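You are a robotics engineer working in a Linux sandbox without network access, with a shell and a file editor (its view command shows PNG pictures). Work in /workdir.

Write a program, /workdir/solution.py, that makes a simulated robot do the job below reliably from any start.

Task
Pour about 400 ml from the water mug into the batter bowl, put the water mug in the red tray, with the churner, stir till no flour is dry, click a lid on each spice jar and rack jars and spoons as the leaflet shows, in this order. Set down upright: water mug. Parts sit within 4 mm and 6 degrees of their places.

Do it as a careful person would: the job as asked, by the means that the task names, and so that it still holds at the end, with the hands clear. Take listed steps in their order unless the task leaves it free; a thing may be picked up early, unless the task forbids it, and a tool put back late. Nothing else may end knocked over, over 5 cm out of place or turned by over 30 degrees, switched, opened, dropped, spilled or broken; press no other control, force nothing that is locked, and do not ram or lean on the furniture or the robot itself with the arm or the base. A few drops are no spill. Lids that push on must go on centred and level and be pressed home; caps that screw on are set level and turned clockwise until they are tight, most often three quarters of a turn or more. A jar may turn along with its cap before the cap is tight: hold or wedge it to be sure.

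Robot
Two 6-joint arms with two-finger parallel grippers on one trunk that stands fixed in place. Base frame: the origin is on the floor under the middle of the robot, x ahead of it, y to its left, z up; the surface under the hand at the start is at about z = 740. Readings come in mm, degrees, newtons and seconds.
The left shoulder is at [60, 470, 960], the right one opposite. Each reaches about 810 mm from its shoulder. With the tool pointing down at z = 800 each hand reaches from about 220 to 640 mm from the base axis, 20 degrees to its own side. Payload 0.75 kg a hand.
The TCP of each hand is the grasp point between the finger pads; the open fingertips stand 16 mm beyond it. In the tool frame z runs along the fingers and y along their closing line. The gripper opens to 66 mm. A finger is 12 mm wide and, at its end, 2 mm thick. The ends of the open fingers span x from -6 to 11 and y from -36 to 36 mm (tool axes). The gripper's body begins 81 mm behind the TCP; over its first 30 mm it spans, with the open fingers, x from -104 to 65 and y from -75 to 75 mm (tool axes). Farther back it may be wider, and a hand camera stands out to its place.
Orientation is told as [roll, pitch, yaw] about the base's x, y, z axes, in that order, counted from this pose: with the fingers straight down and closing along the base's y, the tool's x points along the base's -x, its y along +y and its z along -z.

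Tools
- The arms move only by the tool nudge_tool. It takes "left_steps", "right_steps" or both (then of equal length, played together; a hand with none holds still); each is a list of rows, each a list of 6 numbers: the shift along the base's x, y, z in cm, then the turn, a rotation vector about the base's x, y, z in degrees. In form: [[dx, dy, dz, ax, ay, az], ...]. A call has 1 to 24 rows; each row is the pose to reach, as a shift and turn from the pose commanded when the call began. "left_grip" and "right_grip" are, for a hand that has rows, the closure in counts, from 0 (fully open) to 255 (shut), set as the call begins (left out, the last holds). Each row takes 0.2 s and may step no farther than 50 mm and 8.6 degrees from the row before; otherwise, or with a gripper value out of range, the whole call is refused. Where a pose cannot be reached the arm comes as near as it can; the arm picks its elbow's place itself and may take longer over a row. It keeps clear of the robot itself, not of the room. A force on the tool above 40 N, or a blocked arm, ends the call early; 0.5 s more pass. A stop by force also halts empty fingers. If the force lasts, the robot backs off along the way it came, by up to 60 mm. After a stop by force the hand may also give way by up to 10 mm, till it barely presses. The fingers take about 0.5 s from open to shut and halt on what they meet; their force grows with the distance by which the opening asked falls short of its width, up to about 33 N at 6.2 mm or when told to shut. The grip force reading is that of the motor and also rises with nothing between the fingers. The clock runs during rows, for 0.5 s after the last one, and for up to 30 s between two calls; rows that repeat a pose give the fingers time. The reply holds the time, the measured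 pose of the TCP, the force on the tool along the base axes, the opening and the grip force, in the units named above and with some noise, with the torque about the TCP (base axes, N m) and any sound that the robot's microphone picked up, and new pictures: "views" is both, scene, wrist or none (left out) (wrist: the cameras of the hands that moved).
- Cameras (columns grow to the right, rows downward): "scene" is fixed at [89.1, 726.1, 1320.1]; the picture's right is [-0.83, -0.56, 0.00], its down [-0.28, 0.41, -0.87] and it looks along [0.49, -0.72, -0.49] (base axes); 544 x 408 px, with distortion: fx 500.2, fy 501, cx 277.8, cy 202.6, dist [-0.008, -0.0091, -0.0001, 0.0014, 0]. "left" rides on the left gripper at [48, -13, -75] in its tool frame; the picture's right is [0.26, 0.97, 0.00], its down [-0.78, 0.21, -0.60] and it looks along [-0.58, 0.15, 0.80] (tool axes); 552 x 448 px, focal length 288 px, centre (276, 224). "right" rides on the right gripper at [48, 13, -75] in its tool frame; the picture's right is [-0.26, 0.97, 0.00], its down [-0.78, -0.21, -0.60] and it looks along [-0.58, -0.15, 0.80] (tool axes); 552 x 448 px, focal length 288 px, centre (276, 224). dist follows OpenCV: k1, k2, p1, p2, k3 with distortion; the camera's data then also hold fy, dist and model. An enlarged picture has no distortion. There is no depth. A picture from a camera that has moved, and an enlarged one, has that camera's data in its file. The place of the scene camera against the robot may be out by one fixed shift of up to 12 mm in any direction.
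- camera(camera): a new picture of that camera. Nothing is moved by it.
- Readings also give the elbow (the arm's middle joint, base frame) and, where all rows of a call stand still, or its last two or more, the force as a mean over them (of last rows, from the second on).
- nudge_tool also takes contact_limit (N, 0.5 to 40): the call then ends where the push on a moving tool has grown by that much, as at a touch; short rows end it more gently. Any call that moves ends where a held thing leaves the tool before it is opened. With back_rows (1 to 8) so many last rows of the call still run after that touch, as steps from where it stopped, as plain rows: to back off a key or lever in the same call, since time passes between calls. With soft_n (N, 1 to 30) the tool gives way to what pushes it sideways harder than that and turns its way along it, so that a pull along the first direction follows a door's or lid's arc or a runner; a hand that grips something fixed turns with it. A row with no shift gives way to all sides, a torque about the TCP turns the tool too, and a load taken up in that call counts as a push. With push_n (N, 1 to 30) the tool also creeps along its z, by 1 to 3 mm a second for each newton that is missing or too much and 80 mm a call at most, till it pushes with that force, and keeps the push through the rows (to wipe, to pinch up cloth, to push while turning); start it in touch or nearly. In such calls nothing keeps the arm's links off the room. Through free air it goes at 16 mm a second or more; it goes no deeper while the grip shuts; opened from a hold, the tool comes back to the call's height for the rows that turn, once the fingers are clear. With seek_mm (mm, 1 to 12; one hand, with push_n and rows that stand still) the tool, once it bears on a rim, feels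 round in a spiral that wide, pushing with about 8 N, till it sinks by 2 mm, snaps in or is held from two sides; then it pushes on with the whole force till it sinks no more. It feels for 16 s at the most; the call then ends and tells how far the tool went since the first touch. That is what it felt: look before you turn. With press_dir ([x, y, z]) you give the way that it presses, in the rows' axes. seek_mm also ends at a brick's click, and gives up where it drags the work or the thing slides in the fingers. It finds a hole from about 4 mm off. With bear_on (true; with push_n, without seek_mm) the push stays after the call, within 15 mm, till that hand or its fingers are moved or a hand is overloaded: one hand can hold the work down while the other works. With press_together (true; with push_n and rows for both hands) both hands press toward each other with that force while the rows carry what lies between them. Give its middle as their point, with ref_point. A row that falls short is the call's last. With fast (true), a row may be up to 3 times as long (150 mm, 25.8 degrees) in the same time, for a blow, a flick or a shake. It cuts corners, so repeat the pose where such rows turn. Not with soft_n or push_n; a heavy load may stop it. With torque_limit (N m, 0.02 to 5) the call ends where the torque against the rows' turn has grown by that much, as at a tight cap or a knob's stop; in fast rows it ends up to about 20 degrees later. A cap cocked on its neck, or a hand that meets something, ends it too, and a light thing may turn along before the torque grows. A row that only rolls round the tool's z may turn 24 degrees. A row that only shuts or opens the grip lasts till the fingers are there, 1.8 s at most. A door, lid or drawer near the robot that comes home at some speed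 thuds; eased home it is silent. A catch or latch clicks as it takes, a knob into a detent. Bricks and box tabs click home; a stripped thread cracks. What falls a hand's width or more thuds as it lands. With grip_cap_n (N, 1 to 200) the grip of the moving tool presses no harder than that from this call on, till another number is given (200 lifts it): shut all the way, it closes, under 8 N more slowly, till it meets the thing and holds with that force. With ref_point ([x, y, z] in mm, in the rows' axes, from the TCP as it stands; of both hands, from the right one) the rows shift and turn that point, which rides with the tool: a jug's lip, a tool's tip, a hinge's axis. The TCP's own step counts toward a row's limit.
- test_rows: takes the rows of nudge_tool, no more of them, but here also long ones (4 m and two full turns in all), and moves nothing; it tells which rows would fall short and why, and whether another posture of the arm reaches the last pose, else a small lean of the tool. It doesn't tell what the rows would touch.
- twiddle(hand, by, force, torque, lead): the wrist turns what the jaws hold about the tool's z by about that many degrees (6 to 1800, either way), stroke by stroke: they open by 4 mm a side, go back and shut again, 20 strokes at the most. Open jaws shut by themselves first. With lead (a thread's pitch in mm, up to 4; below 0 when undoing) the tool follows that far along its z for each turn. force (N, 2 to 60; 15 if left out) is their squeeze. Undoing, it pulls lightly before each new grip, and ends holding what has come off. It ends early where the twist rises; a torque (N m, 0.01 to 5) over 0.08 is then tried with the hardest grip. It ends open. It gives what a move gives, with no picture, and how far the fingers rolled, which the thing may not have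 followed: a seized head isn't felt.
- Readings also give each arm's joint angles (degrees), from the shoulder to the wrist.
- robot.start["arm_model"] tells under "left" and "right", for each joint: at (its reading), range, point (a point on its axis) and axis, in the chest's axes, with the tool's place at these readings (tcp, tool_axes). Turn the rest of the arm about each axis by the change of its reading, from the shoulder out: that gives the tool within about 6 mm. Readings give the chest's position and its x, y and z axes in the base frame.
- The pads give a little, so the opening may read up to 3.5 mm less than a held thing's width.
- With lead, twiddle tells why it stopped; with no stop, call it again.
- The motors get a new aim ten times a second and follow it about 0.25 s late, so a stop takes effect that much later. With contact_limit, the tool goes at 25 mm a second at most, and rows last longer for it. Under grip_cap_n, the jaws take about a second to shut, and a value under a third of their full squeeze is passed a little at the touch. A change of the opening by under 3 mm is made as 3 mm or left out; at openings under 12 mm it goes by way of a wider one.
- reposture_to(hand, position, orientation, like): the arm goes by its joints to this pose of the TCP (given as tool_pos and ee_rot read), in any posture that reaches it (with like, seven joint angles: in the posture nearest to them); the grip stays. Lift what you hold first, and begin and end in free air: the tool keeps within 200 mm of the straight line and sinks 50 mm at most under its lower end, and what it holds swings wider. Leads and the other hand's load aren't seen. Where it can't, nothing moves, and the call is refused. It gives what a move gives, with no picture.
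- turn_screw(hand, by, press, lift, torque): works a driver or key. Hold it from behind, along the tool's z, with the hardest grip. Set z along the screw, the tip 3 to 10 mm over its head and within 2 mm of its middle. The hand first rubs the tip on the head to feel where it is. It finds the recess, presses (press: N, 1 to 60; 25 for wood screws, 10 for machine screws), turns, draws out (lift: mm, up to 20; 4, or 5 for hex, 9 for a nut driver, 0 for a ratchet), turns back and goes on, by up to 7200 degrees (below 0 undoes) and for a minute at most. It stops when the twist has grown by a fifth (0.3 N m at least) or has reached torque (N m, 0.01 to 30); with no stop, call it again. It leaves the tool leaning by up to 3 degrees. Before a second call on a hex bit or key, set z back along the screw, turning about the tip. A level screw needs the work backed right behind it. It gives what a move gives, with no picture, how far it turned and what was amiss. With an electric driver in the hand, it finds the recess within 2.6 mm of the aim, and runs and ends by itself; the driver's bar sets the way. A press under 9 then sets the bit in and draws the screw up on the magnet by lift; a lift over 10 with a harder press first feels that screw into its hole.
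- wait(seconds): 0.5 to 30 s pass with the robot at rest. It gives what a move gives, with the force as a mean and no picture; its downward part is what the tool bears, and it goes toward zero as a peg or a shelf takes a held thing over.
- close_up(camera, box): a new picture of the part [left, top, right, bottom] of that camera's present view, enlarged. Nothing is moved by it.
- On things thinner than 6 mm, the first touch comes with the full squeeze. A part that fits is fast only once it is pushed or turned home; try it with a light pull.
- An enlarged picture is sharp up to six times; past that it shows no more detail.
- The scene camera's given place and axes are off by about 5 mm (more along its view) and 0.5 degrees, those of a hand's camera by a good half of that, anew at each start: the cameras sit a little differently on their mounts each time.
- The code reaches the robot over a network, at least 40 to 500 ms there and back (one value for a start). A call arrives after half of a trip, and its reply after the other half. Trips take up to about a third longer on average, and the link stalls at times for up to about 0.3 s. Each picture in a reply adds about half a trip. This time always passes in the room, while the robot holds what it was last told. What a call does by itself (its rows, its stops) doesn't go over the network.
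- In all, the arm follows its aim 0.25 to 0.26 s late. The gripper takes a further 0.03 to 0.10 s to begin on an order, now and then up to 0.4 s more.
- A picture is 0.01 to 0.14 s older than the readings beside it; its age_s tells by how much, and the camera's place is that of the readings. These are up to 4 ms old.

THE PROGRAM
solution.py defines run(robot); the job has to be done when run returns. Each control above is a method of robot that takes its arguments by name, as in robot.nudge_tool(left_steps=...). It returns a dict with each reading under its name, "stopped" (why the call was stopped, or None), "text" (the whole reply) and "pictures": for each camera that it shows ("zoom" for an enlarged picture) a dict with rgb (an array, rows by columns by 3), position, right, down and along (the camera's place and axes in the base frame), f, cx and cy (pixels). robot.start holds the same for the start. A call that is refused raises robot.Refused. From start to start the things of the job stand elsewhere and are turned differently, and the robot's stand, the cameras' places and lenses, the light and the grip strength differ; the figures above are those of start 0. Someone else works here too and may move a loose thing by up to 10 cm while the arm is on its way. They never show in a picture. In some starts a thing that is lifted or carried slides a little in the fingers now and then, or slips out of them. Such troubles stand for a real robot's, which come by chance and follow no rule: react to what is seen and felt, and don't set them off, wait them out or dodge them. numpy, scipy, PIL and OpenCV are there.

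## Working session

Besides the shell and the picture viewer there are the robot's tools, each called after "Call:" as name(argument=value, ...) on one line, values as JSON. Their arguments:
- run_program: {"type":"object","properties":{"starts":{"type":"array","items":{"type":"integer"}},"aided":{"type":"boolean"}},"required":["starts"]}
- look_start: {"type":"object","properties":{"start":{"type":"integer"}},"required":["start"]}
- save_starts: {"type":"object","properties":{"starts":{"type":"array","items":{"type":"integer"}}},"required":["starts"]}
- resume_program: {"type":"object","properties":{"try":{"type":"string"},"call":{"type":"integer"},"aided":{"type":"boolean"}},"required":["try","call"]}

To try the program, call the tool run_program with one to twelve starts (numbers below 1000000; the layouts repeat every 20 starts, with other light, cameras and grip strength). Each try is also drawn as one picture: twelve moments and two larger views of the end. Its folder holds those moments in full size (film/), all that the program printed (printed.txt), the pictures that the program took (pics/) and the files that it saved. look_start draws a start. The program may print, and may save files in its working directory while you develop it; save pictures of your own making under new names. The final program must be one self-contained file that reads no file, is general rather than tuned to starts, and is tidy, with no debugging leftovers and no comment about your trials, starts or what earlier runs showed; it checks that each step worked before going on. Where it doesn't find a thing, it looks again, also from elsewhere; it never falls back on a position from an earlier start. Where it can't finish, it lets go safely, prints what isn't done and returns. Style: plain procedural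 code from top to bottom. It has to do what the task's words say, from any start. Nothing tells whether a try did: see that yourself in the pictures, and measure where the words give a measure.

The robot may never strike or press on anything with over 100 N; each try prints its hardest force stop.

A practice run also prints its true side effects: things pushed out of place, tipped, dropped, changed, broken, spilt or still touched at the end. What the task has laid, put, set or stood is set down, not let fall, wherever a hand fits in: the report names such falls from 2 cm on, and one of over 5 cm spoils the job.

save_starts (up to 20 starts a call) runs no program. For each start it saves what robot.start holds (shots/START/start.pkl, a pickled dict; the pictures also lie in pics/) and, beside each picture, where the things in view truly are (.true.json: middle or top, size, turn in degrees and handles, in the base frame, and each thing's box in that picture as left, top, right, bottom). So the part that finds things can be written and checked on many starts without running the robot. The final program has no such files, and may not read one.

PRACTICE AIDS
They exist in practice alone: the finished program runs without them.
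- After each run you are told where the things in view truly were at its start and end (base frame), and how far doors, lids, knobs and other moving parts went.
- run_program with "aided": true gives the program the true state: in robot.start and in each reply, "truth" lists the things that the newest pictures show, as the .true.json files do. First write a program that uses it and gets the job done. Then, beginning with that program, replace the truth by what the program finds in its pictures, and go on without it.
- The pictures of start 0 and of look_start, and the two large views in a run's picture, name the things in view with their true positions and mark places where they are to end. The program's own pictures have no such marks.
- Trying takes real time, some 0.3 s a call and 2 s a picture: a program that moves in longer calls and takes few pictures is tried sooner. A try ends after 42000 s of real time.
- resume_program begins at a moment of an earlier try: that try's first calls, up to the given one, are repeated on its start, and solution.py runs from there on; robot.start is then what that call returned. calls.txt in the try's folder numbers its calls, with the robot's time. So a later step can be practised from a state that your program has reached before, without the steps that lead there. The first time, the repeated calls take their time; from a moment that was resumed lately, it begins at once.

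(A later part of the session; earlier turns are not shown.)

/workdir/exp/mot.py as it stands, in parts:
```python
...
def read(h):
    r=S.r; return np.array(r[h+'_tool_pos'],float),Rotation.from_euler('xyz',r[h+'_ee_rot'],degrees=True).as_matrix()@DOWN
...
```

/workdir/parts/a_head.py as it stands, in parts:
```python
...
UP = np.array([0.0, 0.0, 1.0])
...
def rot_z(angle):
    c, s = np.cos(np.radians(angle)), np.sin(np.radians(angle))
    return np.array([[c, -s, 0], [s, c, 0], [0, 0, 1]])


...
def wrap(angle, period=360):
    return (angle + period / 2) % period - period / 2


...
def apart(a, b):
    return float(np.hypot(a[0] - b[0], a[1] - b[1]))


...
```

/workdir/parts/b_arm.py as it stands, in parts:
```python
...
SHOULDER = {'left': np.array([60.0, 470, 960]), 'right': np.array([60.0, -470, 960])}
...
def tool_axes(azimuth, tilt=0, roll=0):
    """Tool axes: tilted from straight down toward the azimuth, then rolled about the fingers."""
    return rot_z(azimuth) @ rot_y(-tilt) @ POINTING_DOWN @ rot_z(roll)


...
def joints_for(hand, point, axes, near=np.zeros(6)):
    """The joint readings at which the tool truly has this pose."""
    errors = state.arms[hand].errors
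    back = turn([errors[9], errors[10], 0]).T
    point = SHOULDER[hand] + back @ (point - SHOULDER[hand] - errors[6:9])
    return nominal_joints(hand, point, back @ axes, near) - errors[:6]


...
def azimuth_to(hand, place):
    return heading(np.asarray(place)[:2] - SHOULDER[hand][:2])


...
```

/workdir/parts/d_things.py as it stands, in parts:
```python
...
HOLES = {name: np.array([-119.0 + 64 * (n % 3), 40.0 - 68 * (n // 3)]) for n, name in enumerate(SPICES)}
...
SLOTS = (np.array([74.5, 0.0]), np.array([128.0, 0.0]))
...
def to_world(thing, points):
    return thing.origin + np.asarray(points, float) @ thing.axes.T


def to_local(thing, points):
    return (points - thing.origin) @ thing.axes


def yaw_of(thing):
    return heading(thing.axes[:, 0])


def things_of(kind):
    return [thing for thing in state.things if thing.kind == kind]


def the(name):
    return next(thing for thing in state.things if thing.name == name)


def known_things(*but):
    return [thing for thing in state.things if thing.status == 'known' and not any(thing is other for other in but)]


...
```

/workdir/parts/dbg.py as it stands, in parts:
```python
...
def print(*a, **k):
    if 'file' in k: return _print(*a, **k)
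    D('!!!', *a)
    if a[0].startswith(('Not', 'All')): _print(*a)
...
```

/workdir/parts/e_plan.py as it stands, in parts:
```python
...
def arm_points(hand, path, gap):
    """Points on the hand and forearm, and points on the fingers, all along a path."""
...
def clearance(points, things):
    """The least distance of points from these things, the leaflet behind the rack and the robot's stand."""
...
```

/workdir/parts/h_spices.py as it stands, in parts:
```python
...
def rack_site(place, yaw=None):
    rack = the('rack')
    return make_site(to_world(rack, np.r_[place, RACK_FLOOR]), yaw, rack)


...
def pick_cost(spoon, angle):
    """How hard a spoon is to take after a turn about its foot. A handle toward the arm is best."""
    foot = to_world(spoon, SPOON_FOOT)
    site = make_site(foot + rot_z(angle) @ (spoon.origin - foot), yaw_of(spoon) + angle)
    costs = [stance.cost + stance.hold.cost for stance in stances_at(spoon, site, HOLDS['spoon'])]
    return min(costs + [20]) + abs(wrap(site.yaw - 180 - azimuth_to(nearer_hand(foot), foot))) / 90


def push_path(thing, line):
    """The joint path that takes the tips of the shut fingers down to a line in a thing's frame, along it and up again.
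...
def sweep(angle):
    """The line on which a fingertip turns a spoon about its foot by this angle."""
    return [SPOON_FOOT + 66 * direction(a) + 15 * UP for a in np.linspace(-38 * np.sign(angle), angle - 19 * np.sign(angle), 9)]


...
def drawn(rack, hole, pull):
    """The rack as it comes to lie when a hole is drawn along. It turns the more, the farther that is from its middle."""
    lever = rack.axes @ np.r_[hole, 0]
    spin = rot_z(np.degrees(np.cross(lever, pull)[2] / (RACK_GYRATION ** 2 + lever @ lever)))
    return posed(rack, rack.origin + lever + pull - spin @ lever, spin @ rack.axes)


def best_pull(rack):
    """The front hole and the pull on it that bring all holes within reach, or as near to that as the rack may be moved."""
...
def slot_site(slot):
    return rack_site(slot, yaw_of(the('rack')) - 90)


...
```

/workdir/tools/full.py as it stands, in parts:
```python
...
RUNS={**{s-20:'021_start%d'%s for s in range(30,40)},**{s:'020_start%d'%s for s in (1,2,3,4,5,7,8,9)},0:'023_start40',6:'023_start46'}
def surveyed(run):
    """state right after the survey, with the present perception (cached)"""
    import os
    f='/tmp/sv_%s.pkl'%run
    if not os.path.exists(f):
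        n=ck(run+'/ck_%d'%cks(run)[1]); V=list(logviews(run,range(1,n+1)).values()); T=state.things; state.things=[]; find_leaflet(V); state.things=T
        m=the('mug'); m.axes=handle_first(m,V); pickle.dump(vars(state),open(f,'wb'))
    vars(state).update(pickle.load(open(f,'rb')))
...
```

```bash
cd /workdir && cat parts/e_plan.py parts/f_hands.py
```

```text
# ------------------------------------------------------------- keeping clear

# Boxes round the rail, the bracket, the camera and the wrist: x from, x to, half width, z from, z to.
HAND_BOXES = ((-36, 36, 75, -111, -81), (-104, -36, 32, -125, -81), (38, 65, 26, -88, -62), (-40, 40, 42, -215, -111))
HAND_POINTS = np.array([(x, y, z) for x0, x1, half, z0, z1 in HAND_BOXES
                        for x in np.linspace(x0, x1, 4) for y in np.linspace(-half, half, 2 + half // 12)
                        for z in np.linspace(z0, z1, 2 + (z1 - z0) // 40)])
FINGER_POINTS = np.array([FINGER[k:k + 4] + t * (FINGER[k + 4:k + 8] - FINGER[k:k + 4])
                          for k in (0, 4) for t in np.linspace(0, 1, 6)]).reshape(-1, 3)
STAND_FRONT = 190.0


def arm_points(hand, path, gap):
    """Points on the hand and forearm, and points on the fingers, all along a path."""
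    local = np.concatenate([(FINGER_POINTS + [0, gap / 2, 0]) * [1, side, 1] for side in (-1, 1)])
    body, fingers = [], []
    for q in path:
        point, axes = tool_pose(hand, q)
        body += [point + HAND_POINTS @ axes.T, np.linspace(*links(hand, q)[:2], 8) - 45 * UP]
        fingers.append(point + local @ axes.T)
    return np.concatenate(body), np.concatenate(fingers)


def clearance(points, things):
    """The least distance of points from these things, the leaflet behind the rack and the robot's stand."""
    least = np.maximum(points[:, 0] - STAND_FRONT + 30, points[:, 2] - TABLE - 130).min()
    if state.leaflet:
        x, y, z = to_local(state.leaflet, points).T
        least = min(least, np.max([(LEAFLET_LEAN * z - x - 4) * 0.92, abs(y) - LEAFLET_HALF - 3, z - LEAFLET_HEIGHT], axis=0).min())
    points = points[points[:, 2] < TABLE + MUG_HEIGHT + 40]
    for thing in things if len(points) else ():
        x, y, z = to_local(thing, points).T
        for x0, x1, y0, y1, margin, top in BULK[thing.kind]:
            across, above = box_distance(x, y, x0, x1, y0, y1) - margin, z - top
            least = min(least, np.where((across > 0) & (above > 0), np.hypot(across, above), np.maximum(across, above)).min())
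    return least


def path_clearance(hand, path):
    """The least distance of an arm and its load from anything, the table included."""
    arm = state.arms[hand]
    points = list(arm_points(hand, path, arm.gap))
    if arm.load:
        load = to_world(arm.grasp, bulk_points(arm.load))
        points += [point + load @ axes.T for point, axes in (tool_pose(hand, q) for q in path)]
    points = np.concatenate(points)
    return min(clearance(points, known_things()), points[:, 2].min() - TABLE)


def raised(hand, q, height):
    """The same hand pose lifted to a height, and drawn in as far as that takes."""
    point, axes = tool_pose(hand, q)
    if height <= point[2] - TABLE:
        return q
    for back in range(0, 200, 15):
        lifted = joints_for(hand, at(point, height) - back * direction(azimuth_to(hand, point)), axes)
        if within_limits(lifted):
            return lifted
    return q


def forward(axes):
    """The heading at right angles to the closing line, away from the hand's camera."""
    return heading(np.cross(axes[:, 1], UP))


def squared(hand, point, axes):
    """Tool axes turned about the vertical to face away from the shoulder."""
    return rot_z(azimuth_to(hand, point) - forward(axes)) @ axes


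def travel(hand, goal):
    """Go to a joint pose by the lowest way that keeps clear. The mug goes slowly and stays upright."""
    arm = state.arms[hand]
    other = OTHER[hand]
    if SIDE[other] * tool_pose(other)[0][1] > -380 and state.arms[other].load is not the('mug'):
        park(other)
    if arm.adrift:
        fix_aim(hand, *arm.aim)
    with_mug = arm.load is the('mug')
    need = 30 if with_mug else 22
    need_at_ends = min(need, path_clearance(hand, [arm.q, goal]) - 2)
    far = with_mug or apart(tool_pose(hand)[0], tool_pose(hand, goal)[0]) > 120

    def room(*corners):
        return path_clearance(hand, np.concatenate([np.linspace(a, b, 2 + int(abs(a - b).max() / 4))
                                                    for a, b in zip(corners, corners[1:])]))

    ways = []
    for height in (0, 130, 165, 200, 240, 275, 310)[far:]:
        tops = [raised(hand, q, height) for q in (arm.q, goal)]
        if with_mug:
            tops[1:1] = [joints_for(hand, point, squared(hand, point, axes))
                         for point, axes in (tool_pose(hand, q) for q in tops)]
        at_ends = min(room(arm.q, tops[0]), room(tops[-1], goal)) - need_at_ends
        ways.append((min(at_ends + 2, room(*tops) - (need if height else need_at_ends)), tops + [goal]))
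        if ways[-1][0] > 0:
            break
    for corner in max(ways, key=lambda way: way[0])[1]:
        if abs(corner - arm.q).max() > 0.7:
            swing(hand, corner, 0.45 if with_mug else 1.0)


def park(hand):
    """Go up and aside, clear of the table's things and of the other arm."""
    swing(hand, raised(hand, state.arms[hand].q, 260))
    swing(hand, joints_for(hand, SHOULDER[hand] + [280, -SIDE[hand] * 30, 90], tool_axes(0)))


def strain(q):
    """How awkward a posture is for fine work."""
    if not within_limits(q) or abs(q[3]) > 80:
        return np.inf
    return (q[3] / 45) ** 2 + (q[5] / 120) ** 2 + max(0, 48 - q[2]) / 7 + max(0, q[1] - 60) / 4 + max(0, 12 - abs(q[4])) / 3


# ----------------------------------------------------------------- looking

SURVEY = {  # reach, azimuth, height, tilt, roll
    'right': [(350, 25, 310, 20, 90), (330, 35, 230, -25, 60), (380, 20, 270, -25, 30), (410, 40, 230, -15, 15),
              (400, 35, 340, 5, 0), (330, 5, 320, -25, 0), (440, -5, 260, -5, -15), (270, 45, 250, 30, -45),
              (390, 45, 340, 10, -105), (480, 25, 250, 35, -135)],
    'left': [(510, -55, 360, 10, -150), (450, -50, 240, 10, -135), (370, -35, 260, 30, -135), (490, -65, 270, 35, -105),
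             (420, -50, 300, -15, -30), (460, -15, 330, 25, 0), (270, -15, 300, 10, 30), (430, -35, 250, -25, 60),
             (450, -15, 240, 40, 105), (500, 0, 300, 30, 150)],
}
WANTED_SHARE = {'rack': 0.55, 'churner': 0.6, 'bowl': 0.85, 'tray': 0.75}
RACK_MATCH = 0.85  # the labels repeat, so a shifted outline matches in part


def take_view(hand):
    """A picture from a hand at rest."""
    return make_view(hand, command(hand, [state.arms[hand].aim_q], views='wrist')['pictures'][hand])


def enlarge(view, point, radius):
    """An enlarged picture of the part of a view round a point."""
    half = radius * view.f / ((point - view.place) @ view.axes[:, 2])
    box = np.clip(project(view, point) + [[-half], [half]], 0, view.free.shape[::-1])
    try:
        reply = state.robot.close_up(camera=view.hand, box=[int(side) for side in box.ravel()])
    except state.robot.Refused:
        return view
    return make_view(view.hand, reply['pictures']['zoom'])


def survey_views(swerve):
    """Pictures of the whole table from the empty hands, with all poses swung aside by an angle."""
    views = []
    for hand in SIDE:
        park(hand)
    for hand, poses in SURVEY.items():
        if not state.arms[hand].load:
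            set_gap(hand, FULL_GAP)
            for reach, azimuth, height, tilt, roll in poses:
                point = at(SHOULDER[hand] + reach * direction(azimuth + swerve), height)
                swing(hand, joints_for(hand, point, tool_axes(azimuth + swerve, tilt, roll)))
                views.append(take_view(hand))
            park(hand)
    return views


def survey():
    """Calibrate the arms and find everything, with more pictures as long as something is missing."""
    views = []
    for swerve in (0, -12, 10):
        views += survey_views(swerve)
        calibrate(views)
        if state.leaflet and len(known_things()) == len(state.things):
            break
    for thing in known_things():
        thing.home = Record(origin=thing.origin, axes=thing.axes)


def eye_pose(hand, target, distance, azimuth, tilt, roll=0):
    """Joint readings that put a point into the free middle of the hand's picture."""
    axes = tool_axes(azimuth, tilt, roll)
    return joints_for(hand, target - axes @ [48 - 0.31 * distance, 0, 0.95 * distance - 75], axes)


def views_round(place):
    """Three pictures of the table round a place, from the nearer empty hand."""
    hand = min(SIDE, key=lambda hand: apart(SHOULDER[hand], place) + 999 * bool(state.arms[hand].load))
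    if not state.arms[hand].load:
        set_gap(hand, FULL_GAP)
    views = []
    for roll in (-65, 0, 65):
        poses = [eye_pose(hand, at(place, 30), 350, azimuth_to(hand, place), tilt, roll) for tilt in range(-15, 60, 12)]
        for q in [q for q in poses if strain(q) < 4 and path_clearance(hand, [q]) > 30][:1]:
            travel(hand, q)
            views.append(take_view(hand))
    return views


def move_contents(support, before):
    """What stands in the rack or the tray has gone along with it."""
    for thing in known_things():
        if thing.support is support:
            thing.origin, thing.axes = to_world(support, to_local(before, thing.origin)), support.axes @ before.axes.T @ thing.axes
            loosen(thing, 3, 3)


def find_in(views):
    before = [posed(thing, thing.origin, thing.axes) for thing in state.things]
    found = place_things(views) if views else []
    for thing in found:
        loosen(thing, 20, 20)
        move_contents(thing, before[thing.number])
    for shift in (8, 2) if found else ():
        for view in views:
            view.sightings = [fit for thing in found for fit in sightings_of(thing, [view], shift)]
        absorb(views)
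    for thing in found:
        if not thing.home or (thing.kind == 'rack' and apart(thing.origin, thing.home.origin) > 50):
            thing.home = Record(origin=thing.origin, axes=thing.axes)


def find_lost():
    """Look for what is lost: first where it last was, then all over the table. The rest is 'missing'."""
    for thing in state.things:
        if thing.status == 'lost' and thing.home:
            find_in(views_round(thing.origin))
    for swerve in (5, -8):
        if any(thing.status == 'lost' for thing in state.things):
            find_in(survey_views(swerve))
    for thing in state.things:
        if thing.status == 'lost':
            thing.status = 'missing'


def measure(view, target):
    """Refine a thing's place by a view. False if it does not show about where it was thought to be."""
    view.sightings = []
    if target.kind == 'bowl':
        clarity, place = match_rim([enlarge(view, at(target.origin, BOWL_HEIGHT), 115)], target.origin, 18, 1)
        if clarity < 2.5:
            return False
        target.origin = place
    else:
        fits = [sight(view, target, (8, 8, 1, 0, 0, 5), reaches) for reaches in ((6, 4, 3), (20, 10, 5, 3))]
        fit = max(filter(convincing, fits), key=lambda fit: fit.match, default=None)
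        if not fit or (target.kind == 'rack' and fit.match < RACK_MATCH):
            return False
        jump = apart(fit.origin, target.origin)
        target.origin, target.axes = at(fit.origin, target.origin[2] - TABLE), fit.axes
        loosen(target, max(0.7, jump), 0.3 if jump < 2 else 3)
        view.sightings = [fit]
    for thing in known_things(target):
        if not thing.support:
            view.sightings += [fit for fit in sightings_of(thing, [view], 3) if apart(fit.origin, thing.origin) < 2.5]
    absorb([view])
    return True


def vantages(hand, target, point, axes):
    """Joint poses near a working pose from which a thing shows well, the best first."""
    arm = state.arms[hand]
    view = blank_view(hand, arm.q, arm.lens)
    tilt = np.degrees(np.arccos(-axes[2, 2]))
    edges = to_world(target, np.concatenate([piece[1] for piece in outline(target, 300 * UP)]))
    choices = []
    for steeper in (0,) if tilt < 15 else np.arange(0, tilt + 1, 14):
        turned = turn(steeper * unit(np.cross(UP, axes[:, 2]))) @ axes
        for x, y, z in product((0, -22, -50, 30), (0, -60, 60, -120, 120), (-85, -110, -145, -190, -250)):
            eye = point + turned @ [x, y, z]
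            view.q = joints_for(hand, eye, turned)
            if strain(view.q) < 7:
                view.place, view.axes = camera_pose(view)
                share = min(in_sight(view, target, edges).mean() / WANTED_SHARE.get(target.kind, 0.95), 1)
                slant = max(0, 0.8 - unit(view.place - edges.mean(0))[2])
                choices.append((length(eye - point) / 120 + abs(y) / 100 + steeper / 50 + 6 * slant - 5 * share, view.q))
    tried = []
    for _, q in sorted(choices, key=lambda choice: choice[0]):
        eye = tool_pose(hand, q)[0]
        if all(length(eye - other) > 50 for other in tried) and path_clearance(hand, [q]) > 14:
            tried.append(eye)
            yield q


def lose(thing):
    thing.status = 'lost'
    raise Trouble('the %s is not where it was' % thing.name)


def measure_from(hand, target, poses):
    """Measure a thing from the first of these joint poses, and from the next if it does not show."""
    was = target.origin
    for q in islice(poses, 2):
        travel(hand, q)
        if measure(take_view(hand), target):
            break
    else:
        lose(target)
    if apart(was, target.origin) > 15:
        raise Trouble('the %s has moved' % target.name)


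def inspect(hand, target, point, axes):
    """Measure a thing from near a working pose."""
    measure_from(hand, target, vantages(hand, target, point, axes))


def watch(hand, target):
    """Measure a thing from afar, out of the other hand's way."""
    def easiest(swerve):
        poses = [(distance / 150 + tilt / 15, eye_pose(hand, at(target.origin, 70), distance,
                                                       azimuth_to(hand, target.origin) + swerve, tilt))
                 for distance, tilt in product((380, 440, 500, 560), range(12, 50, 6))]
        return min(poses, key=lambda pose: pose[0] + strain(pose[1]) + 99 * (path_clearance(hand, [pose[1]]) < 30))[1]

    measure_from(hand, target, map(easiest, (0, 18)))

# ---------------------------------------------------------------- handling
# A hold is how the tool takes a thing, in the thing's frame. A site is where a thing stands or is
# to stand; its yaw is None where any will do. A stance is a hand with a hold at a site.

HOVER = 85.0
LIFT = 35.0
ROUND = ('lid', 'capped')
EASY_COST, RESTAGE_COST = 7.0, 4.0
SPOON_GAP = 15.0  # at a smaller opening a spoon has rolled in the fingers


def make_hold(pad, axes, depth, opening, gaps, cost, **more):
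    """The pads meet at `pad`, `depth` beyond the TCP; `gaps` is the range of the opening when they hold.

    The fingers shut with each of `squeezes` in turn, which drives the thing along its x by `creep`.
    """
    return Record(**{'point': np.array(pad) - depth * axes[:, 2], 'axes': axes, 'away': -HOVER * axes[:, 2], 'opening': opening,
                     'gaps': gaps, 'cost': cost, 'squeezes': (FULL_SQUEEZE,), 'creep': 0, **more})


def round_holds(kind):
    for tilt in (0, 10, 20, 28, 35, 42, 49, 56):
        lowest = 8 * np.cos(np.radians(tilt)) + 6 * np.sin(np.radians(tilt)) + 2.5
        if kind == 'lid':
            yield make_hold(lowest * UP, tool_axes(0, tilt), 8, 57, (44, 50), tilt / 9)
        else:
            yield make_hold((CAPPED_HEIGHT - 7) * UP, tool_axes(0, tilt), 6, 57, (44, 50), tilt / 13, creep=-tilt / 60)


def spoon_holds():
    """At the root of the handle, level and gently, or the spoon rolls. It sits best with its handle toward the camera."""
    for (facing, pad, cost), lean in product(((180, (14, 0, 21), 0), (0, (25, 0, 23.5), 6)), (0, 10, 20, 30, 40, -15)):
        yield make_hold(pad, tool_axes(facing, lean), 6, 32, (1.5, 26), cost + (lean / 16) ** 2, squeezes=(7, 14), creep=-0.9)


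def churner_holds():
    """Near the end of the shaft. As that is round, the fingers may lean away from a neighbour."""
    for tilt, aside in product((0, -12, 12, 24), (0, 8, -8, 15, -15)):
        yield make_hold((-66, 0, SHAFT_HEIGHT), turn([aside, 0, 0]) @ tool_axes(180, tilt), 4 + abs(aside) / 4.3, 28, (11, 18),
                        (abs(tilt) + abs(aside)) / 8)


def mug_holds():
    """One finger inside the rim and one outside, opposite the lip that pours and well aside of the handle."""
    for side, tilt, aside in product((1, -1), (14, 20, 26, 31, 36, 42, 50), (*range(-115, -24, 10), *range(25, 116, 10))):
        lip = rot_z(aside + 180)
        yield make_hold(lip @ [-38, 0, MUG_HEIGHT - 6.5], lip @ tool_axes(90 * side, tilt), 0, 30, (1.2, 11), (tilt / 18) ** 2,
                        away=55 * UP, lip=lip, side=side)


HOLDS = {
    'lid': list(round_holds('lid')), 'capped': list(round_holds('capped')),
    'spoon': list(spoon_holds()), 'churner': list(churner_holds()), 'mug': list(mug_holds()),
}


def make_site(origin, yaw=None, support=None):
    return Record(origin=origin, yaw=yaw, support=support)


def site_of(thing):
    return make_site(thing.origin, None if thing.kind in ROUND else yaw_of(thing), thing.support)


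def work_pose(stance, origin=None, yaw=None):
    spin = rot_z(stance.yaw if yaw is None else yaw)
    return (stance.site.origin if origin is None else origin) + spin @ stance.hold.point, spin @ stance.hold.axes


def room_for(stance, thing):
    """The clearance on the way in and out of a stance; none if the arm cannot go that way."""
    point, axes = work_pose(stance)
    there = posed(thing, stance.site.origin, rot_z(stance.yaw))
    shifts = [t * there.axes @ stance.hold.away for t in (1, 0.6, 0.3, 0.12, 0)] + [t * LIFT * UP for t in (0.4, 1)]
    path = [joints_for(stance.hand, point + shift, axes) for shift in shifts]
    bends = np.array(path)[:, 4] * np.sign(path[0][4])
    if max(map(strain, path)) == np.inf or bends.min() < 4 or abs(np.diff(path, axis=0)).max() > 50:
        return 0
    body, fingers = arm_points(stance.hand, path, stance.hold.opening)
    if thing.kind in ('mug', 'spoon') and stance.site.origin is not thing.origin:
        fingers = np.r_[fingers, to_world(there, bulk_points(thing)) + 4 * UP]
    if fingers[:, 2].min() < TABLE + 1:
        return 0
    return min(clearance(body, known_things(thing) + [there]), body[:, 2].min() - TABLE - 3,
               clearance(fingers, known_things(thing, stance.site.support)))


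def best_stance(hand, thing, hold, site, bound=np.inf):
    """The easiest way for a hand to bring a hold to a site, if one costs less than the bound."""
    yaws = [site.yaw]
    if site.yaw is None:
        swerves = np.arange(-135, 136, 15) if hold.axes[2, 2] < -0.999 else np.arange(-64, 65, 8)
        yaws = azimuth_to(hand, site.origin) - forward(hold.axes) + swerves
    stances = [Record(hand=hand, hold=hold, site=site, yaw=yaw) for yaw in yaws]
    for stance in stances:
        stance.cost = strain(joints_for(hand, *work_pose(stance)))
    best = None
    for stance in sorted(stances, key=lambda stance: stance.cost):
        room = room_for(stance, thing) if stance.cost < bound else 0
        stance.cost += max(0, 12 - room) ** 2 / 16
        if room > 1.5 and stance.cost < bound:
            best, bound = stance, stance.cost
    return best


def stances_at(thing, site, holds):
    """All hands and holds that work at a site, the easiest first."""
    stances = [best_stance(hand, thing, hold, site) for hand in SIDE for hold in holds
               if apart(SHOULDER[hand], site.origin) < 800]
    return sorted(filter(None, stances), key=lambda stance: stance.cost + stance.hold.cost)


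def best_move(thing, stances, site):
    """Of these stances, the one whose hold serves best at another site too: cost and both stances."""
    best = (np.inf, None, None)
    for stance in stances:
        cost = stance.cost + stance.hold.cost
        other = cost < best[0] and best_stance(stance.hand, thing, stance.hold, site, best[0] - cost)
        if other:
            best = (cost + other.cost, stance, other)
    return best


def free_sites(thing, hands):
    """Bare places for a thing that these hands reach with ease, those near it first."""
    spots = table_grid(25).reshape(-1, 3)
    spots = spots[(spots[:, 0] > STAND_FRONT + 80) & (spots[:, 0] < 640) & (abs(spots[:, 1] + 90) < 520)]
    room = np.min([side_distance(other, spots) - 45 * (other.kind == 'rack') for other in known_things(thing)], axis=0)
    room -= length(bulk_points(thing)[:, :2]).max()
    cost = length(spots - thing.origin) / 150 + np.maximum(0, 45 - room) / 12 + 99 * (room < 14)
    for hand in hands:
        reach = length((spots - SHOULDER[hand])[:, :2])
        cost += np.maximum(0, reach - 530) / 25 + np.maximum(0, 400 - reach) / 50
    chosen = []
    for number in np.argsort(cost)[:min(np.sum(cost < 99), 120)]:
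        if len(chosen) < 10 and all(apart(spots[number], spot) > 40 for spot in chosen):
            chosen.append(spots[number])
    turns = (180, 135, -135, 90, -90) if thing.kind == 'spoon' else (None,)
    return [make_site(spot, angle and azimuth_to(hands[-1], spot) + angle) for spot in chosen for angle in turns]


def plan_route(thing, goal, restage_cost):
    """The first move of the easiest route to a goal, which may lead by way of a free site."""
    holds = HOLDS[thing.kind]
    picks = stances_at(thing, site_of(thing), holds)
    best = best_move(thing, picks, goal)
    if picks and best[0] > (EASY_COST if apart(thing.origin, goal.origin) > 20 else 3 * EASY_COST):
        puts = stances_at(thing, goal, holds)
        for site in free_sites(thing, [picks[0].hand, puts[0].hand]) if puts else ():
            cost, pick, put = best_move(thing, picks[:10], site)
            if cost + restage_cost < best[0]:
                cost += restage_cost + best_move(thing, puts[:8], site)[0]
                best = min(best, (cost, pick, put), key=lambda move: move[0])
    return best[1:]


def held_pose(hand):
    point, axes = tool_pose(hand)
    grasp = state.arms[hand].grasp
    return point + axes @ grasp.origin, axes @ grasp.axes


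def carry_pose(hand, origin, axes):
    """The tool pose that gives the load this pose."""
    grasp = state.arms[hand].grasp
    return origin - axes @ grasp.axes.T @ grasp.origin, axes @ grasp.axes.T


def note_grasp(hand, origin, axes):
    """Keep a pose as the load's, in the tool's frame."""
    point, tool = tool_pose(hand)
    state.arms[hand].grasp = Record(origin=(origin - point) @ tool, axes=tool.T @ axes)


def holding(hand):
    arm = state.arms[hand]
    return arm.pick.hold.gaps[0] < arm.gap < arm.pick.hold.gaps[1]


def check_load(hand, spread=None):
    """Make sure that the load is still there. Given a spread, measure how a lid sits in the fingers, if its top shows."""
    arm = state.arms[hand]
    if not holding(hand) or (arm.load.kind == 'spoon' and arm.gap < SPOON_GAP):
        raise Trouble('the %s has slipped' % arm.load.name)
    eye = to_local(arm.grasp, arm.mount[0])
    if spread and unit(eye - BULK[arm.load.kind][0][5] * UP)[2] > 0.21:
        view = take_view(hand)
        view.free = view.past_fingers
        fit = sight(view, posed(arm.load, *held_pose(hand)), spread, (20, 10, 5, 3), arm.pick.hold.point)
        if fit and fit.match > 0.6:
            note_grasp(hand, fit.origin, fit.axes)


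def grip(thing, stance):
    """Look at a thing, go to it and shut the fingers on it."""
    hand, hold, arm = stance.hand, stance.hold, state.arms[stance.hand]

    def pose(share):
        yaw = stance.yaw if thing.kind in ROUND else yaw_of(thing)
        point, axes = work_pose(stance, thing.origin, yaw)
        return point + share * rot_z(yaw) @ hold.away, axes

    set_gap(hand, hold.opening)
    inspect(hand, thing, *pose(0))
    travel(hand, joints_for(hand, *pose(1)))
    slide(hand, *pose(0.4))
    view = take_view(hand)
    fit = sight(view, thing, (4, 4, 1, 0, 0, 3), (12, 6, 3))
    if fit and fit.shown > 0.4 and fit.match < 0.35:
        lose(thing)
    if thing.kind in ROUND and unit(view.place - at(thing.origin, BULK[thing.kind][0][5]))[2] > 0.7:
        measure(view, thing)
    slide(hand, *pose(0), speed=0.6)
    settle(hand, *pose(0), 1.0, 1.3)
    for squeeze in hold.squeezes:
        set_gap(hand, 0, squeeze)
    arm.pick = stance
    if not holding(hand) or (thing.kind == 'spoon' and arm.gap < SPOON_GAP):
        set_gap(hand, hold.opening)
        slide(hand, *pose(1))
        lose(thing)
    if thing.kind in ROUND:
        thing.axes = rot_z(stance.yaw)
    stance.site, stance.yaw = site_of(thing), yaw_of(thing)
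    arm.load, thing.status = thing, 'held'
    point, axes = tool_pose(hand)
    off_centre = (point + 6 * axes[:, 2] - pose(0)[0] - 6 * pose(0)[1][:, 2]) @ axes[:, 1]
    pushed = 0 if thing.kind == 'mug' else off_centre * axes[:, 1]
    note_grasp(hand, to_world(thing, (hold.creep, 0, 0)) + pushed, thing.axes)


def pick_up(thing, stance):
    hand = stance.hand
    grip(thing, stance)
    point, axes = tool_pose(hand)
    slide(hand, point + LIFT * UP, axes, 0.5)
    check_load(hand, (4, 4, 0.5, 0, 0, 0) if thing.kind == 'lid' else None)


def fetch(thing, goal):
    """Take a thing so that it can go to a goal, setting it down on the way if need be. Gives the stance there."""
    for restage_cost in (RESTAGE_COST, 3 * RESTAGE_COST, np.inf):
        pick, put = plan_route(thing, goal, restage_cost)
        if not pick:
            raise Trouble('no hand can bring the %s to its place' % thing.name)
        pick_up(thing, pick)
        if put.site is goal:
            return put
        set_down(put)


def hover(stance, origin, height):
    """Bring the load over a place."""
    hand, axes = stance.hand, rot_z(stance.yaw)
    travel(hand, joints_for(hand, *carry_pose(hand, origin + max(height, LIFT) * UP, axes)))
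    check_load(hand)
    slide(hand, *carry_pose(hand, origin + height * UP, axes), speed=0.6)


def centre(stance, origin, across, way=UP):
    hand = stance.hand
    settle(hand, *carry_pose(hand, origin, rot_z(stance.yaw)), across, 2.0, state.arms[hand].grasp.origin, way)


def sticking(hand, place):
    """How far a hand that is lowered in free air may stay above its aim."""
    return 2.5 + (apart(place, SHOULDER[hand]) / 380) ** 2


def lower(stance, origin, top, bottom):
    """Step the load down between two heights over a place till something bears it. Gives its height then."""
    hand, since = stance.hand, state.arms[stance.hand].q
    for height in np.linspace(top, bottom, 1 + int(np.ceil((top - bottom) / 3.5))):
        step_to(hand, *carry_pose(hand, origin + height * UP, rot_z(stance.yaw)), True, since)
        reached = held_pose(hand)[0][2] - origin[2]
        if reached > height + sticking(hand, origin):
            break
    return reached


def probe(stance, mouth):
    """Try if the load passes a mouth. Only the shoulder moves, so the load does not skid if it lands on the edge."""
    hand, arm = stance.hand, state.arms[stance.hand]
    reach = apart(mouth, SHOULDER[hand])
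    way = UP + (SHOULDER[hand][2] - mouth[2]) / reach * direction(azimuth_to(hand, mouth))
    centre(stance, mouth - UP + 7.5 * way, 0.7, way)
    shoulder = np.eye(6)[1]
    rest = arm.q - sag(hand, arm.q) + np.where(shoulder, arm.lag[1], arm.lag.mean(0))
    level = mouth[2] - 4
    drop = held_pose(hand)[0][2] - level
    for beyond in np.arange(1, sticking(hand, mouth) + 1, 2):
        goal = rest + shoulder * np.degrees((drop + beyond) / reach)
        command(hand, [(arm.aim_q + goal) / 2, goal, goal])
        if held_pose(hand)[0][2] < level:
            return True
    return False


def let_go(stance, opening=None):
    """Open the fingers and back away. The load stays at the height of the stance's site."""
    hand, arm = stance.hand, state.arms[stance.hand]
    thing, (origin, axes) = arm.load, held_pose(hand)
    thing.origin, thing.axes = at(origin, stance.site.origin[2] - TABLE), rot_z(heading(axes[:, 0]))
    thing.support, thing.status, arm.load = stance.site.support, 'known', None
    loosen(thing, 3, 5)
    if thing.kind == 'mug':
        set_gap(hand, arm.gap + 6)
    set_gap(hand, opening or stance.hold.opening)
    point, axes = tool_pose(hand)
    slide(hand, point + 0.8 * rot_z(stance.yaw) @ stance.hold.away, axes, 0.7)


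def set_down(stance):
    """Stand the load on the table, the tray or the floor of a slot."""
    origin = aim = stance.site.origin
    hover(stance, origin, 16)
    for _ in range(3):
        centre(stance, aim + 14 * UP, 1.0)
        height = lower(stance, aim, 9, -0.5)
        miss = (held_pose(stance.hand)[0] - origin) * [1, 1, 0]
        if height < 6 and length(miss) < (1.8 if stance.site.support and state.arms[stance.hand].load.kind == 'spoon' else 4):
            break
        aim = aim - 0.6 * miss
    let_go(stance)


def insert(stance, origin, mouth):
    """Lower the load to its seat through a mouth this high over it, feeling round if it lands on the edge. True if it is in."""
    hover(stance, origin, mouth + 9)
    rings = [(0, 0)] + [(2, angle) for angle in (0, 180, 60, 240, 120, 300)] + [(3.8, angle) for angle in range(0, 360, 45)]
    for radius, angle in rings:
        aim = origin + radius * direction(stance.yaw + angle)
        if probe(stance, aim + mouth * UP) and lower(stance, aim, mouth - 8, -2) < 7:
            return True
    return False


def put_aside(hand):
    """Set the load down where it was taken, or else on a free site."""
    arm = state.arms[hand]
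    thing, source = arm.load, arm.pick.site
    taken = source.support or clearance(source.origin + bulk_points(thing) @ rot_z(arm.pick.yaw).T, known_things()) < -4
    stances = (best_stance(hand, thing, arm.pick.hold, site) for site in (free_sites(thing, [hand]) if taken else ()))
    set_down(next(filter(None, stances), arm.pick))
```

```bash
cd /workdir && cat > /tmp/c.py <<'EOF'
exec(open('/workdir/tools/full.py').read())
np.set_printoptions(precision=1,suppress=True)
for L in [int(a) for a in sys.argv[1:]]:
    surveyed(RUNS[L]); rack=the('rack')
    for j in things_of('lid'): j.status='used'
    for j in things_of('jar'): j.kind='capped'
    hole,pull=best_pull(rack)
    print(L,'rack',rack.origin,yaw_of(rack))
    if hole is not None:
        g=drawn(rack,hole,pull); rack.origin,rack.axes=g.origin,g.axes
    for j in things_of('capped'): j.origin=rack_site(HOLES[j.name]).origin; j.support=rack
    for sp in things_of('spoon'):
        print(' spoon',sp.origin,yaw_of(sp),'in rack frame',to_local(rack,sp.origin),wrap(yaw_of(sp)-yaw_of(rack)),'r',apart(sp.origin,SHOULDER['right']),'psi',wrap(yaw_of(sp)-180-azimuth_to('right',sp.origin)))
        for a in (-90,-70,-50,-30,0,30,50,70,90):
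            print('   ',a,'%.1f'%pick_cost(sp,a),a and bool(push_path(sp,sweep(a))))
EOF
python /tmp/c.py 0 11 17; sed -n 1,110p parts/d_things.py
```

```text
0 rack [ 691.6 -179.2  740. ] -92.25282983939708
 spoon [ 686.5 -485.2  740. ] -102.27974667487642 in rack frame [286.3 -17.4   0. ] -21.513348247266663 r 626.6455078975168 psi 79.10725591533861
    -90 0.6 True
    -70 0.5 True
    -50 0.8 True
    -30 1.2 True
    0 20.8 0
    30 21.2 True
    50 21.4 True
    70 14.5 True
    90 21.8 True
 spoon [ 774.  -438.4  740. ] -76.41504460563007 in rack frame [254.1  76.5   0. ] 4.3513538219797 r 714.6787533983629 psi 101.04812819747832
    -90 20.1 False
    -70 20.3 False
    -50 20.5 False
    -30 20.8 False
    0 21.1 0
    30 21.4 False
    50 21.7 False
    70 21.9 False
    90 21.9 False
11 rack [628.8 -93.9 740. ] -89.85876650121044
 spoon [ 721.1 -439.7  740. ] -13.152177449739373 in rack frame [337.5  56.6   0. ] 65.4017158233554 r 661.8253533676517 psi 164.2254646693105
    -90 20.8 True
    -70 21.0 True
    -50 21.3 True
    -30 21.5 True
    0 14.8 0
    30 14.7 True
    50 15.9 True
    70 21.4 True
    90 21.2 True
 spoon [ 583.5 -334.3  740. ] -86.34376571286231 in rack frame [206.8 -57.3   0. ] -7.789872439767549 r 540.8429919089054 psi 79.12175414359365
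    -90 20.2 True
    -70 20.1 True
    -50 20.3 True
    -30 20.5 True
    0 20.8 0
    30 21.2 True
    50 21.4 True
    70 21.6 True
    90 21.8 True
17 rack [ 619.7 -179.1  740. ] -92.5078711213448
 spoon [ 721.4 -445.4  740. ] -4.677382250246722 in rack frame [261.6 113.2   0. ] 87.83048887109805 r 661.8153259987292 psi 173.19132815257922
    -90 20.9 True
    -70 21.1 True
    -50 21.4 True
    -30 15.7 True
    0 13.5 0
    30 14.2 True
    50 16.5 True
    70 21.3 True
    90 21.1 True
 spoon [ 339.9 -158.3  740. ] 86.14970179734932 in rack frame [  -8.5 -280.4    0. ] 178.65757291869414 r 418.93440725405446 psi -141.93068333687836
    -90 2.7 True
    -70 3.3 True
    -50 4.7 True
    -30 4.6 True
    0 3.0 0
    30 2.1 True
    50 1.6 True
    70 1.2 True
    90 0.8 True

# ------------------------------------------------------------------ things
# A thing's frame has its origin under its middle. Its x runs along a handle or
# a shaft; the rack's x runs toward the spoon slots and its y toward the back.
# The leaflet's origin is at the middle of its front edge, with x toward the back.

LID_RADIUS, LID_HEIGHT = 23.95, 14.5
JAR_RADIUS, JAR_HEIGHT = 21.0, 58.0
SPICE_RADIUS, SPICE_HEIGHT = 19.0, 42.7
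CAPPED_HEIGHT = 61.0
MUG_RIM, MUG_HEIGHT = 42.3, 129.0
MUG_HANDLE = np.array([(50.0, 113), (56, 113), (62, 112), (69, 108), (73, 99), (73, 85), (73, 72), (73, 59)])  # x and height
BOWL_RIM, BOWL_HEIGHT = 92.0, 81.0
RACK_TOP, RACK_FLOOR = 28.0, 14.0
TRAY_FLOOR = 5.0
SHAFT_HEIGHT = 15.5
LEAFLET_HALF, LEAFLET_HEIGHT, LEAFLET_LEAN = 215.0, 275.0, 0.42
HOLES = {name: np.array([-119.0 + 64 * (n % 3), 40.0 - 68 * (n // 3)]) for n, name in enumerate(SPICES)}
LABEL = np.array([26.4, 6.1, 0])
SLOTS = (np.array([74.5, 0.0]), np.array([128.0, 0.0]))
CHURNER_ENDS = {-1: ((-114, 9), (-104, 15.5)), 1: ((114, 13), (111, 15.5))}  # rings: x and radius
SPOON_RIM = np.array([[-59, 0, 13.5], [-56, 11, 14.3], [-46.5, 19, 14.3], [-35, 22.5, 14.3], [-24, 23, 14.2], [-12, 20, 15.5],
                      [-2, 14, 18], [10, 10.7, 22.5], [25, 8.8, 26.7], [40, 7.7, 30], [54, 6.7, 33.3], [60, 0, 34]])

# Patches that make up the look of each kind from above: weight, colour (None: the thing's own),
# height, a core box (x from, x to, half width) and the range of distances from that box.
PATCHES = {
    'leaflet': [(1, 'china', 2, 2, 16, LEAFLET_HALF, 0, 1), (-1, 'china', 2, -14, -3, LEAFLET_HALF, 0, 1)],
    'rack': [(1, 'teak', 25, -155, 155, 68, 0, 1), (-1, 'teak', 25, -159, 159, 72, 6, 18)],
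    'tray': [(1, 'red', 3, -30, 30, 30, 0, 20), (-1, 'red', 3, -30, 30, 30, 28, 38)],
    'bowl': [(0.6, 'flour', 14, 0, 0, 0, 0, 42), (-0.3, 'flour', 14, 0, 0, 0, 60, 75),
             (-0.8, 'table', 80, 0, 0, 0, 87, 92), (0.8, 'table', 80, 0, 0, 0, 95, 100)],
    'mug': [(1, 'mug', 128, 0, 0, 0, 0, 37), (-1, 'mug', 128, 0, 0, 0, 46, 54)],
    'churner': [(0.8, 'wood', 15, -80, 80, 0, 0, 6), (-0.8, 'wood', 15, -100, 100, 0, 20, 26)]
    + [patch for x in (-99, 99) for patch in ((-0.3, 'table', 15, x, x, 0, 0, 14), (0.3, 'table', 15, x, x, 0, 19, 24))],
    'jar': [(1, None, 34, 0, 0, 0, 0, 17), (-1, None, 34, 0, 0, 0, 33, 41)],
    'spoon': [(0.5, 'china', 12, -30, -25, 0, 0, 19), (0.5, 'china', 26, 12, 50, 0, 0, 5),
              (-0.5, 'china', 12, -34, -25, 0, 27, 33), (-0.5, 'china', 26, 20, 52, 0, 13, 19)],
}
for kind, top in (('lid', LID_HEIGHT), ('capped', CAPPED_HEIGHT)):
    PATCHES[kind] = [(1, 'steel', top, 0, 0, 0, 0, 21), (-1, 'steel', top, 0, 0, 0, 27, 33),
                     (-0.2, 'table', top, 0, 0, 0, 0, 21), (0.2, 'table', top, 0, 0, 0, 27, 33)]
SEARCH_TURNS = {'leaflet': np.arange(-24, 25, 1.5), 'rack': np.arange(-120, -59, 2), 'tray': np.arange(0, 90, 6),
                'churner': np.arange(0, 180, 2), 'spoon': np.arange(0, 360, 5)}
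# Room that each kind takes up: core box (x from, x to, y from, y to), margin round it, height.
BULK = {
    'rack': [(-159, 47, -72, 72, 0, RACK_TOP), (47, 159, -72, 72, 0, 20)],
    'tray': [(-44, 44, -44, 44, 14, 10)], 'bowl': [(0, 0, 0, 0, BOWL_RIM, BOWL_HEIGHT)],
    'mug': [(0, 0, 0, 0, MUG_RIM, MUG_HEIGHT), (0, 76, 0, 0, 6, 121)],
    'churner': [(-105, 105, 0, 0, 9, 25), (-99, -99, 0, 0, 16, 31), (92, 99, 0, 0, 16, 31)],
    'jar': [(0, 0, 0, 0, JAR_RADIUS, JAR_HEIGHT)], 'capped': [(0, 0, 0, 0, LID_RADIUS, CAPPED_HEIGHT)],
    'lid': [(0, 0, 0, 0, LID_RADIUS, LID_HEIGHT)],
    'spoon': [(-36, -24, 0, 0, 23, 18), (0, 52, 0, 0, 8, 36)],
}
EDGE_NOISE = {'lid': 0.3, 'capped': 0.4, 'rack': 0.4, 'mug': 0.6, 'jar': 0.7, 'spoon': 0.9, 'tray': 1.2, 'churner': 1.2}
# Blur moves all edges of a thing out or in together, so that part of a misfit counts little.
BLUR_SHARE = 0.8
CELL = 2.5


def to_world(thing, points):
    return thing.origin + np.asarray(points, float) @ thing.axes.T


def to_local(thing, points):
    return (points - thing.origin) @ thing.axes


def yaw_of(thing):
    return heading(thing.axes[:, 0])


def things_of(kind):
    return [thing for thing in state.things if thing.kind == kind]


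def the(name):
    return next(thing for thing in state.things if thing.name == name)


def known_things(*but):
    return [thing for thing in state.things if thing.status == 'known' and not any(thing is other for other in but)]


def posed(thing, origin, axes):
    """A stand-in for a thing in another pose."""
    return Record(**{**vars(thing), 'origin': origin, 'axes': axes})


def part_points(x0, x1, y0, y1, margin, top):
    around = np.array([direction(angle) for angle in range(0, 360, 45)])
    return np.concatenate([np.array([x, y, z]) + margin * around for x in np.linspace(x0, x1, 1 + int((x1 - x0) / 30 + 0.9))
                           for y in np.linspace(y0, y1, 1 + int((y1 - y0) / 30 + 0.9)) for z in (0, top)])


def bulk_points(thing):
    """Points on the foot and the top of a thing, in its frame."""
    return np.concatenate([part_points(*part) for part in BULK[thing.kind]])


def box_distance(x, y, x0, x1, y0, y1):
    return np.hypot(x - np.clip(x, x0, x1), y - np.clip(y, y0, y1))


def side_distance(thing, points):
    """Distance of points from a thing as seen from above."""
    local = to_local(thing, points)
    return np.min([box_distance(local[..., 0], local[..., 1], *part[:4]) - part[4] for part in BULK[thing.kind]], 0)
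```

View /workdir/start0/pics/000_scene.png

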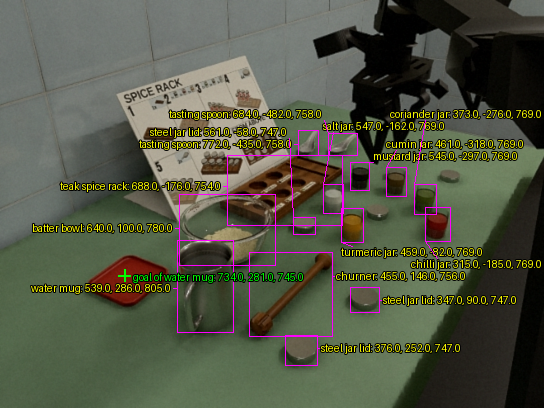

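```bash
cd /workdir && cat > /tmp/c.py <<'EOF'
exec(open('/workdir/tools/full.py').read())
np.set_printoptions(precision=1,suppress=True)
for L in [int(a) for a in sys.argv[1:]]:
    surveyed(RUNS[L]); rack=the('rack')
    for j in things_of('lid'): j.status='used'
    for j in things_of('jar'): j.kind='capped'
    hole,pull=best_pull(rack)
    print(L,'rack',rack.origin,yaw_of(rack))
    if hole is not None:
        g=drawn(rack,hole,pull); rack.origin,rack.axes=g.origin,g.axes
    for j in things_of('capped'): j.origin=rack_site(HOLES[j.name]).origin; j.support=rack
    a,sp=sorted(things_of('spoon'), key=lambda spoon: spoon.origin[0])
    g=slot_site(SLOTS[0]); a.origin=g.origin; a.axes=rot_z(g.yaw); a.support=rack
    print(' spoon',sp.origin,yaw_of(sp),'in rack frame',to_local(rack,sp.origin),wrap(yaw_of(sp)-yaw_of(rack)),'r',apart(sp.origin,SHOULDER['right']),'psi',wrap(yaw_of(sp)-180-azimuth_to('right',sp.origin)))
    for a in (-110,-90,-70,-50,-30,0,30,50,70,90):
        if not a: print('   0',pick_cost(sp,0)); continue
        line=sweep(a); tips=to_world(sp,line); tips=[tips[0] + height * UP for height in (50, 30, 12)] + list(tips) + [tips[-1] + height * UP for height in (20, 50)]
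        best=[]
        for swerve, tilt in product((0, 15, -15, 30, -30), range(10, 70, 4)):
            axes = tool_axes(azimuth_to('right', tips[0]) + swerve, tilt)
            path = [joints_for('right', tip - 16 * axes[:, 2], axes) for tip in tips]
            best.append((max(map(strain,path)),clearance(np.concatenate(arm_points('right', path, 0)), known_things(sp)),swerve,tilt))
        ok=[b for b in best if b[1]>5]
        print('   ',a,'%.1f'%pick_cost(sp,a),'r',[round(apart(t,SHOULDER['right'])) for t in (tips[3],tips[-1])],np.array(min(best)),ok and np.array(min(ok)))
EOF
python /tmp/c.py 0 11 17
```

```text
0 rack [ 691.6 -179.2  740. ] -92.25282983939708
 spoon [ 774.  -438.4  740. ] -76.41504460563007 in rack frame [254.1  76.5   0. ] 4.3513538219797 r 714.6787533983629 psi 101.04812819747832
    -110 3.7 r [759, 644] [ inf   0. -30.  50.] [  inf   6.7 -15.   58. ]
    -90 3.7 r [759, 652] [ inf   0. -30.  58.] [ inf  7.5  0.  66. ]
    -70 5.6 r [759, 667] [  inf   1.6 -30.   66. ] [  inf   8.8 -30.   62. ]
    -50 20.5 r [759, 687] [  inf   2.3 -30.   66. ] [  inf   5.2 -15.   66. ]
    -30 20.8 r [759, 710] [  inf   1.6 -30.   66. ] [  inf   5.2 -15.   66. ]
   0 21.09633142289287
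    30 21.4 r [680, 734] [ 1.3 29.7  0.  66. ] [ 1.3 29.7  0.  66. ]
    50 21.7 r [680, 753] [  inf   1.6 -30.   66. ] [  inf   8.5 -15.   66. ]
    70 21.9 r [680, 767] [  inf   1.6 -30.   66. ] [  inf   5.7 -30.   58. ]
    90 21.9 r [680, 775] [ inf   0. -30.  50.] [ inf   6. -30.  46.]
11 rack [628.8 -93.9 740. ] -89.85876650121044
 spoon [ 721.1 -439.7  740. ] -13.152177449739373 in rack frame [337.5  56.6   0. ] 65.4017158233554 r 661.8253533676517 psi 164.2254646693105
    -110 2.9 r [695, 616] [ 0.3 63.8  0.  66. ] [ 0.3 63.8  0.  66. ]
    -90 20.8 r [695, 639] [ 0.3 63.8  0.  66. ] [ 0.3 63.8  0.  66. ]
    -70 21.0 r [695, 661] [ 0.3 63.8  0.  66. ] [ 0.3 63.8  0.  66. ]
    -50 21.3 r [695, 679] [ 0.2 79.1  0.  42. ] [ 0.2 79.1  0.  42. ]
    -30 21.5 r [695, 692] [ 0.2 75.5  0.  46. ] [ 0.2 75.5  0.  46. ]
   0 14.830518380177528
    30 14.7 r [673, 699] [ 0.3 94.1  0.  42. ] [ 0.3 94.1  0.  42. ]
    50 15.9 r [673, 697] [ 0.3 73.3  0.  42. ] [ 0.3 73.3  0.  42. ]
    70 21.4 r [673, 688] [ 0.3 61.1  0.  42. ] [ 0.3 61.1  0.  42. ]
    90 21.2 r [673, 673] [ 0.4 49.7  0.  42. ] [ 0.4 49.7  0.  42. ]
17 rack [ 619.7 -179.1  740. ] -92.5078711213448
 spoon [ 721.4 -445.4  740. ] -4.677382250246722 in rack frame [261.6 113.2   0. ] 87.83048887109805 r 661.8153259987292 psi 173.19132815257922
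    -110 5.4 r [690, 626] [ 0.2  2.9  0.  66. ] [ 0.3  9.1  0.  62. ]
    -90 20.9 r [690, 649] [ 0.3  2.9  0.  66. ] [ 0.3 49.3  0.  38. ]
    -70 21.1 r [690, 669] [ 0.3  2.9  0.  66. ] [ 0.3 49.3  0.  38. ]
    -50 21.4 r [690, 685] [ 0.2 43.   0.  42. ] [ 0.2 43.   0.  42. ]
    -30 15.7 r [690, 695] [ 0.1 43.   0.  42. ] [ 0.1 43.   0.  42. ]
   0 13.452101190073279
    30 14.2 r [680, 698] [ 0.1 46.6  0.  42. ] [ 0.1 46.6  0.  42. ]
    50 16.5 r [680, 693] [ 0.1 43.   0.  42. ] [ 0.1 43.   0.  42. ]
    70 21.3 r [680, 681] [ 0.3 29.2  0.  42. ] [ 0.3 29.2  0.  42. ]
    90 21.1 r [680, 664] [ 0.3 22.7  0.  38. ] [ 0.3 22.7  0.  38. ]
```

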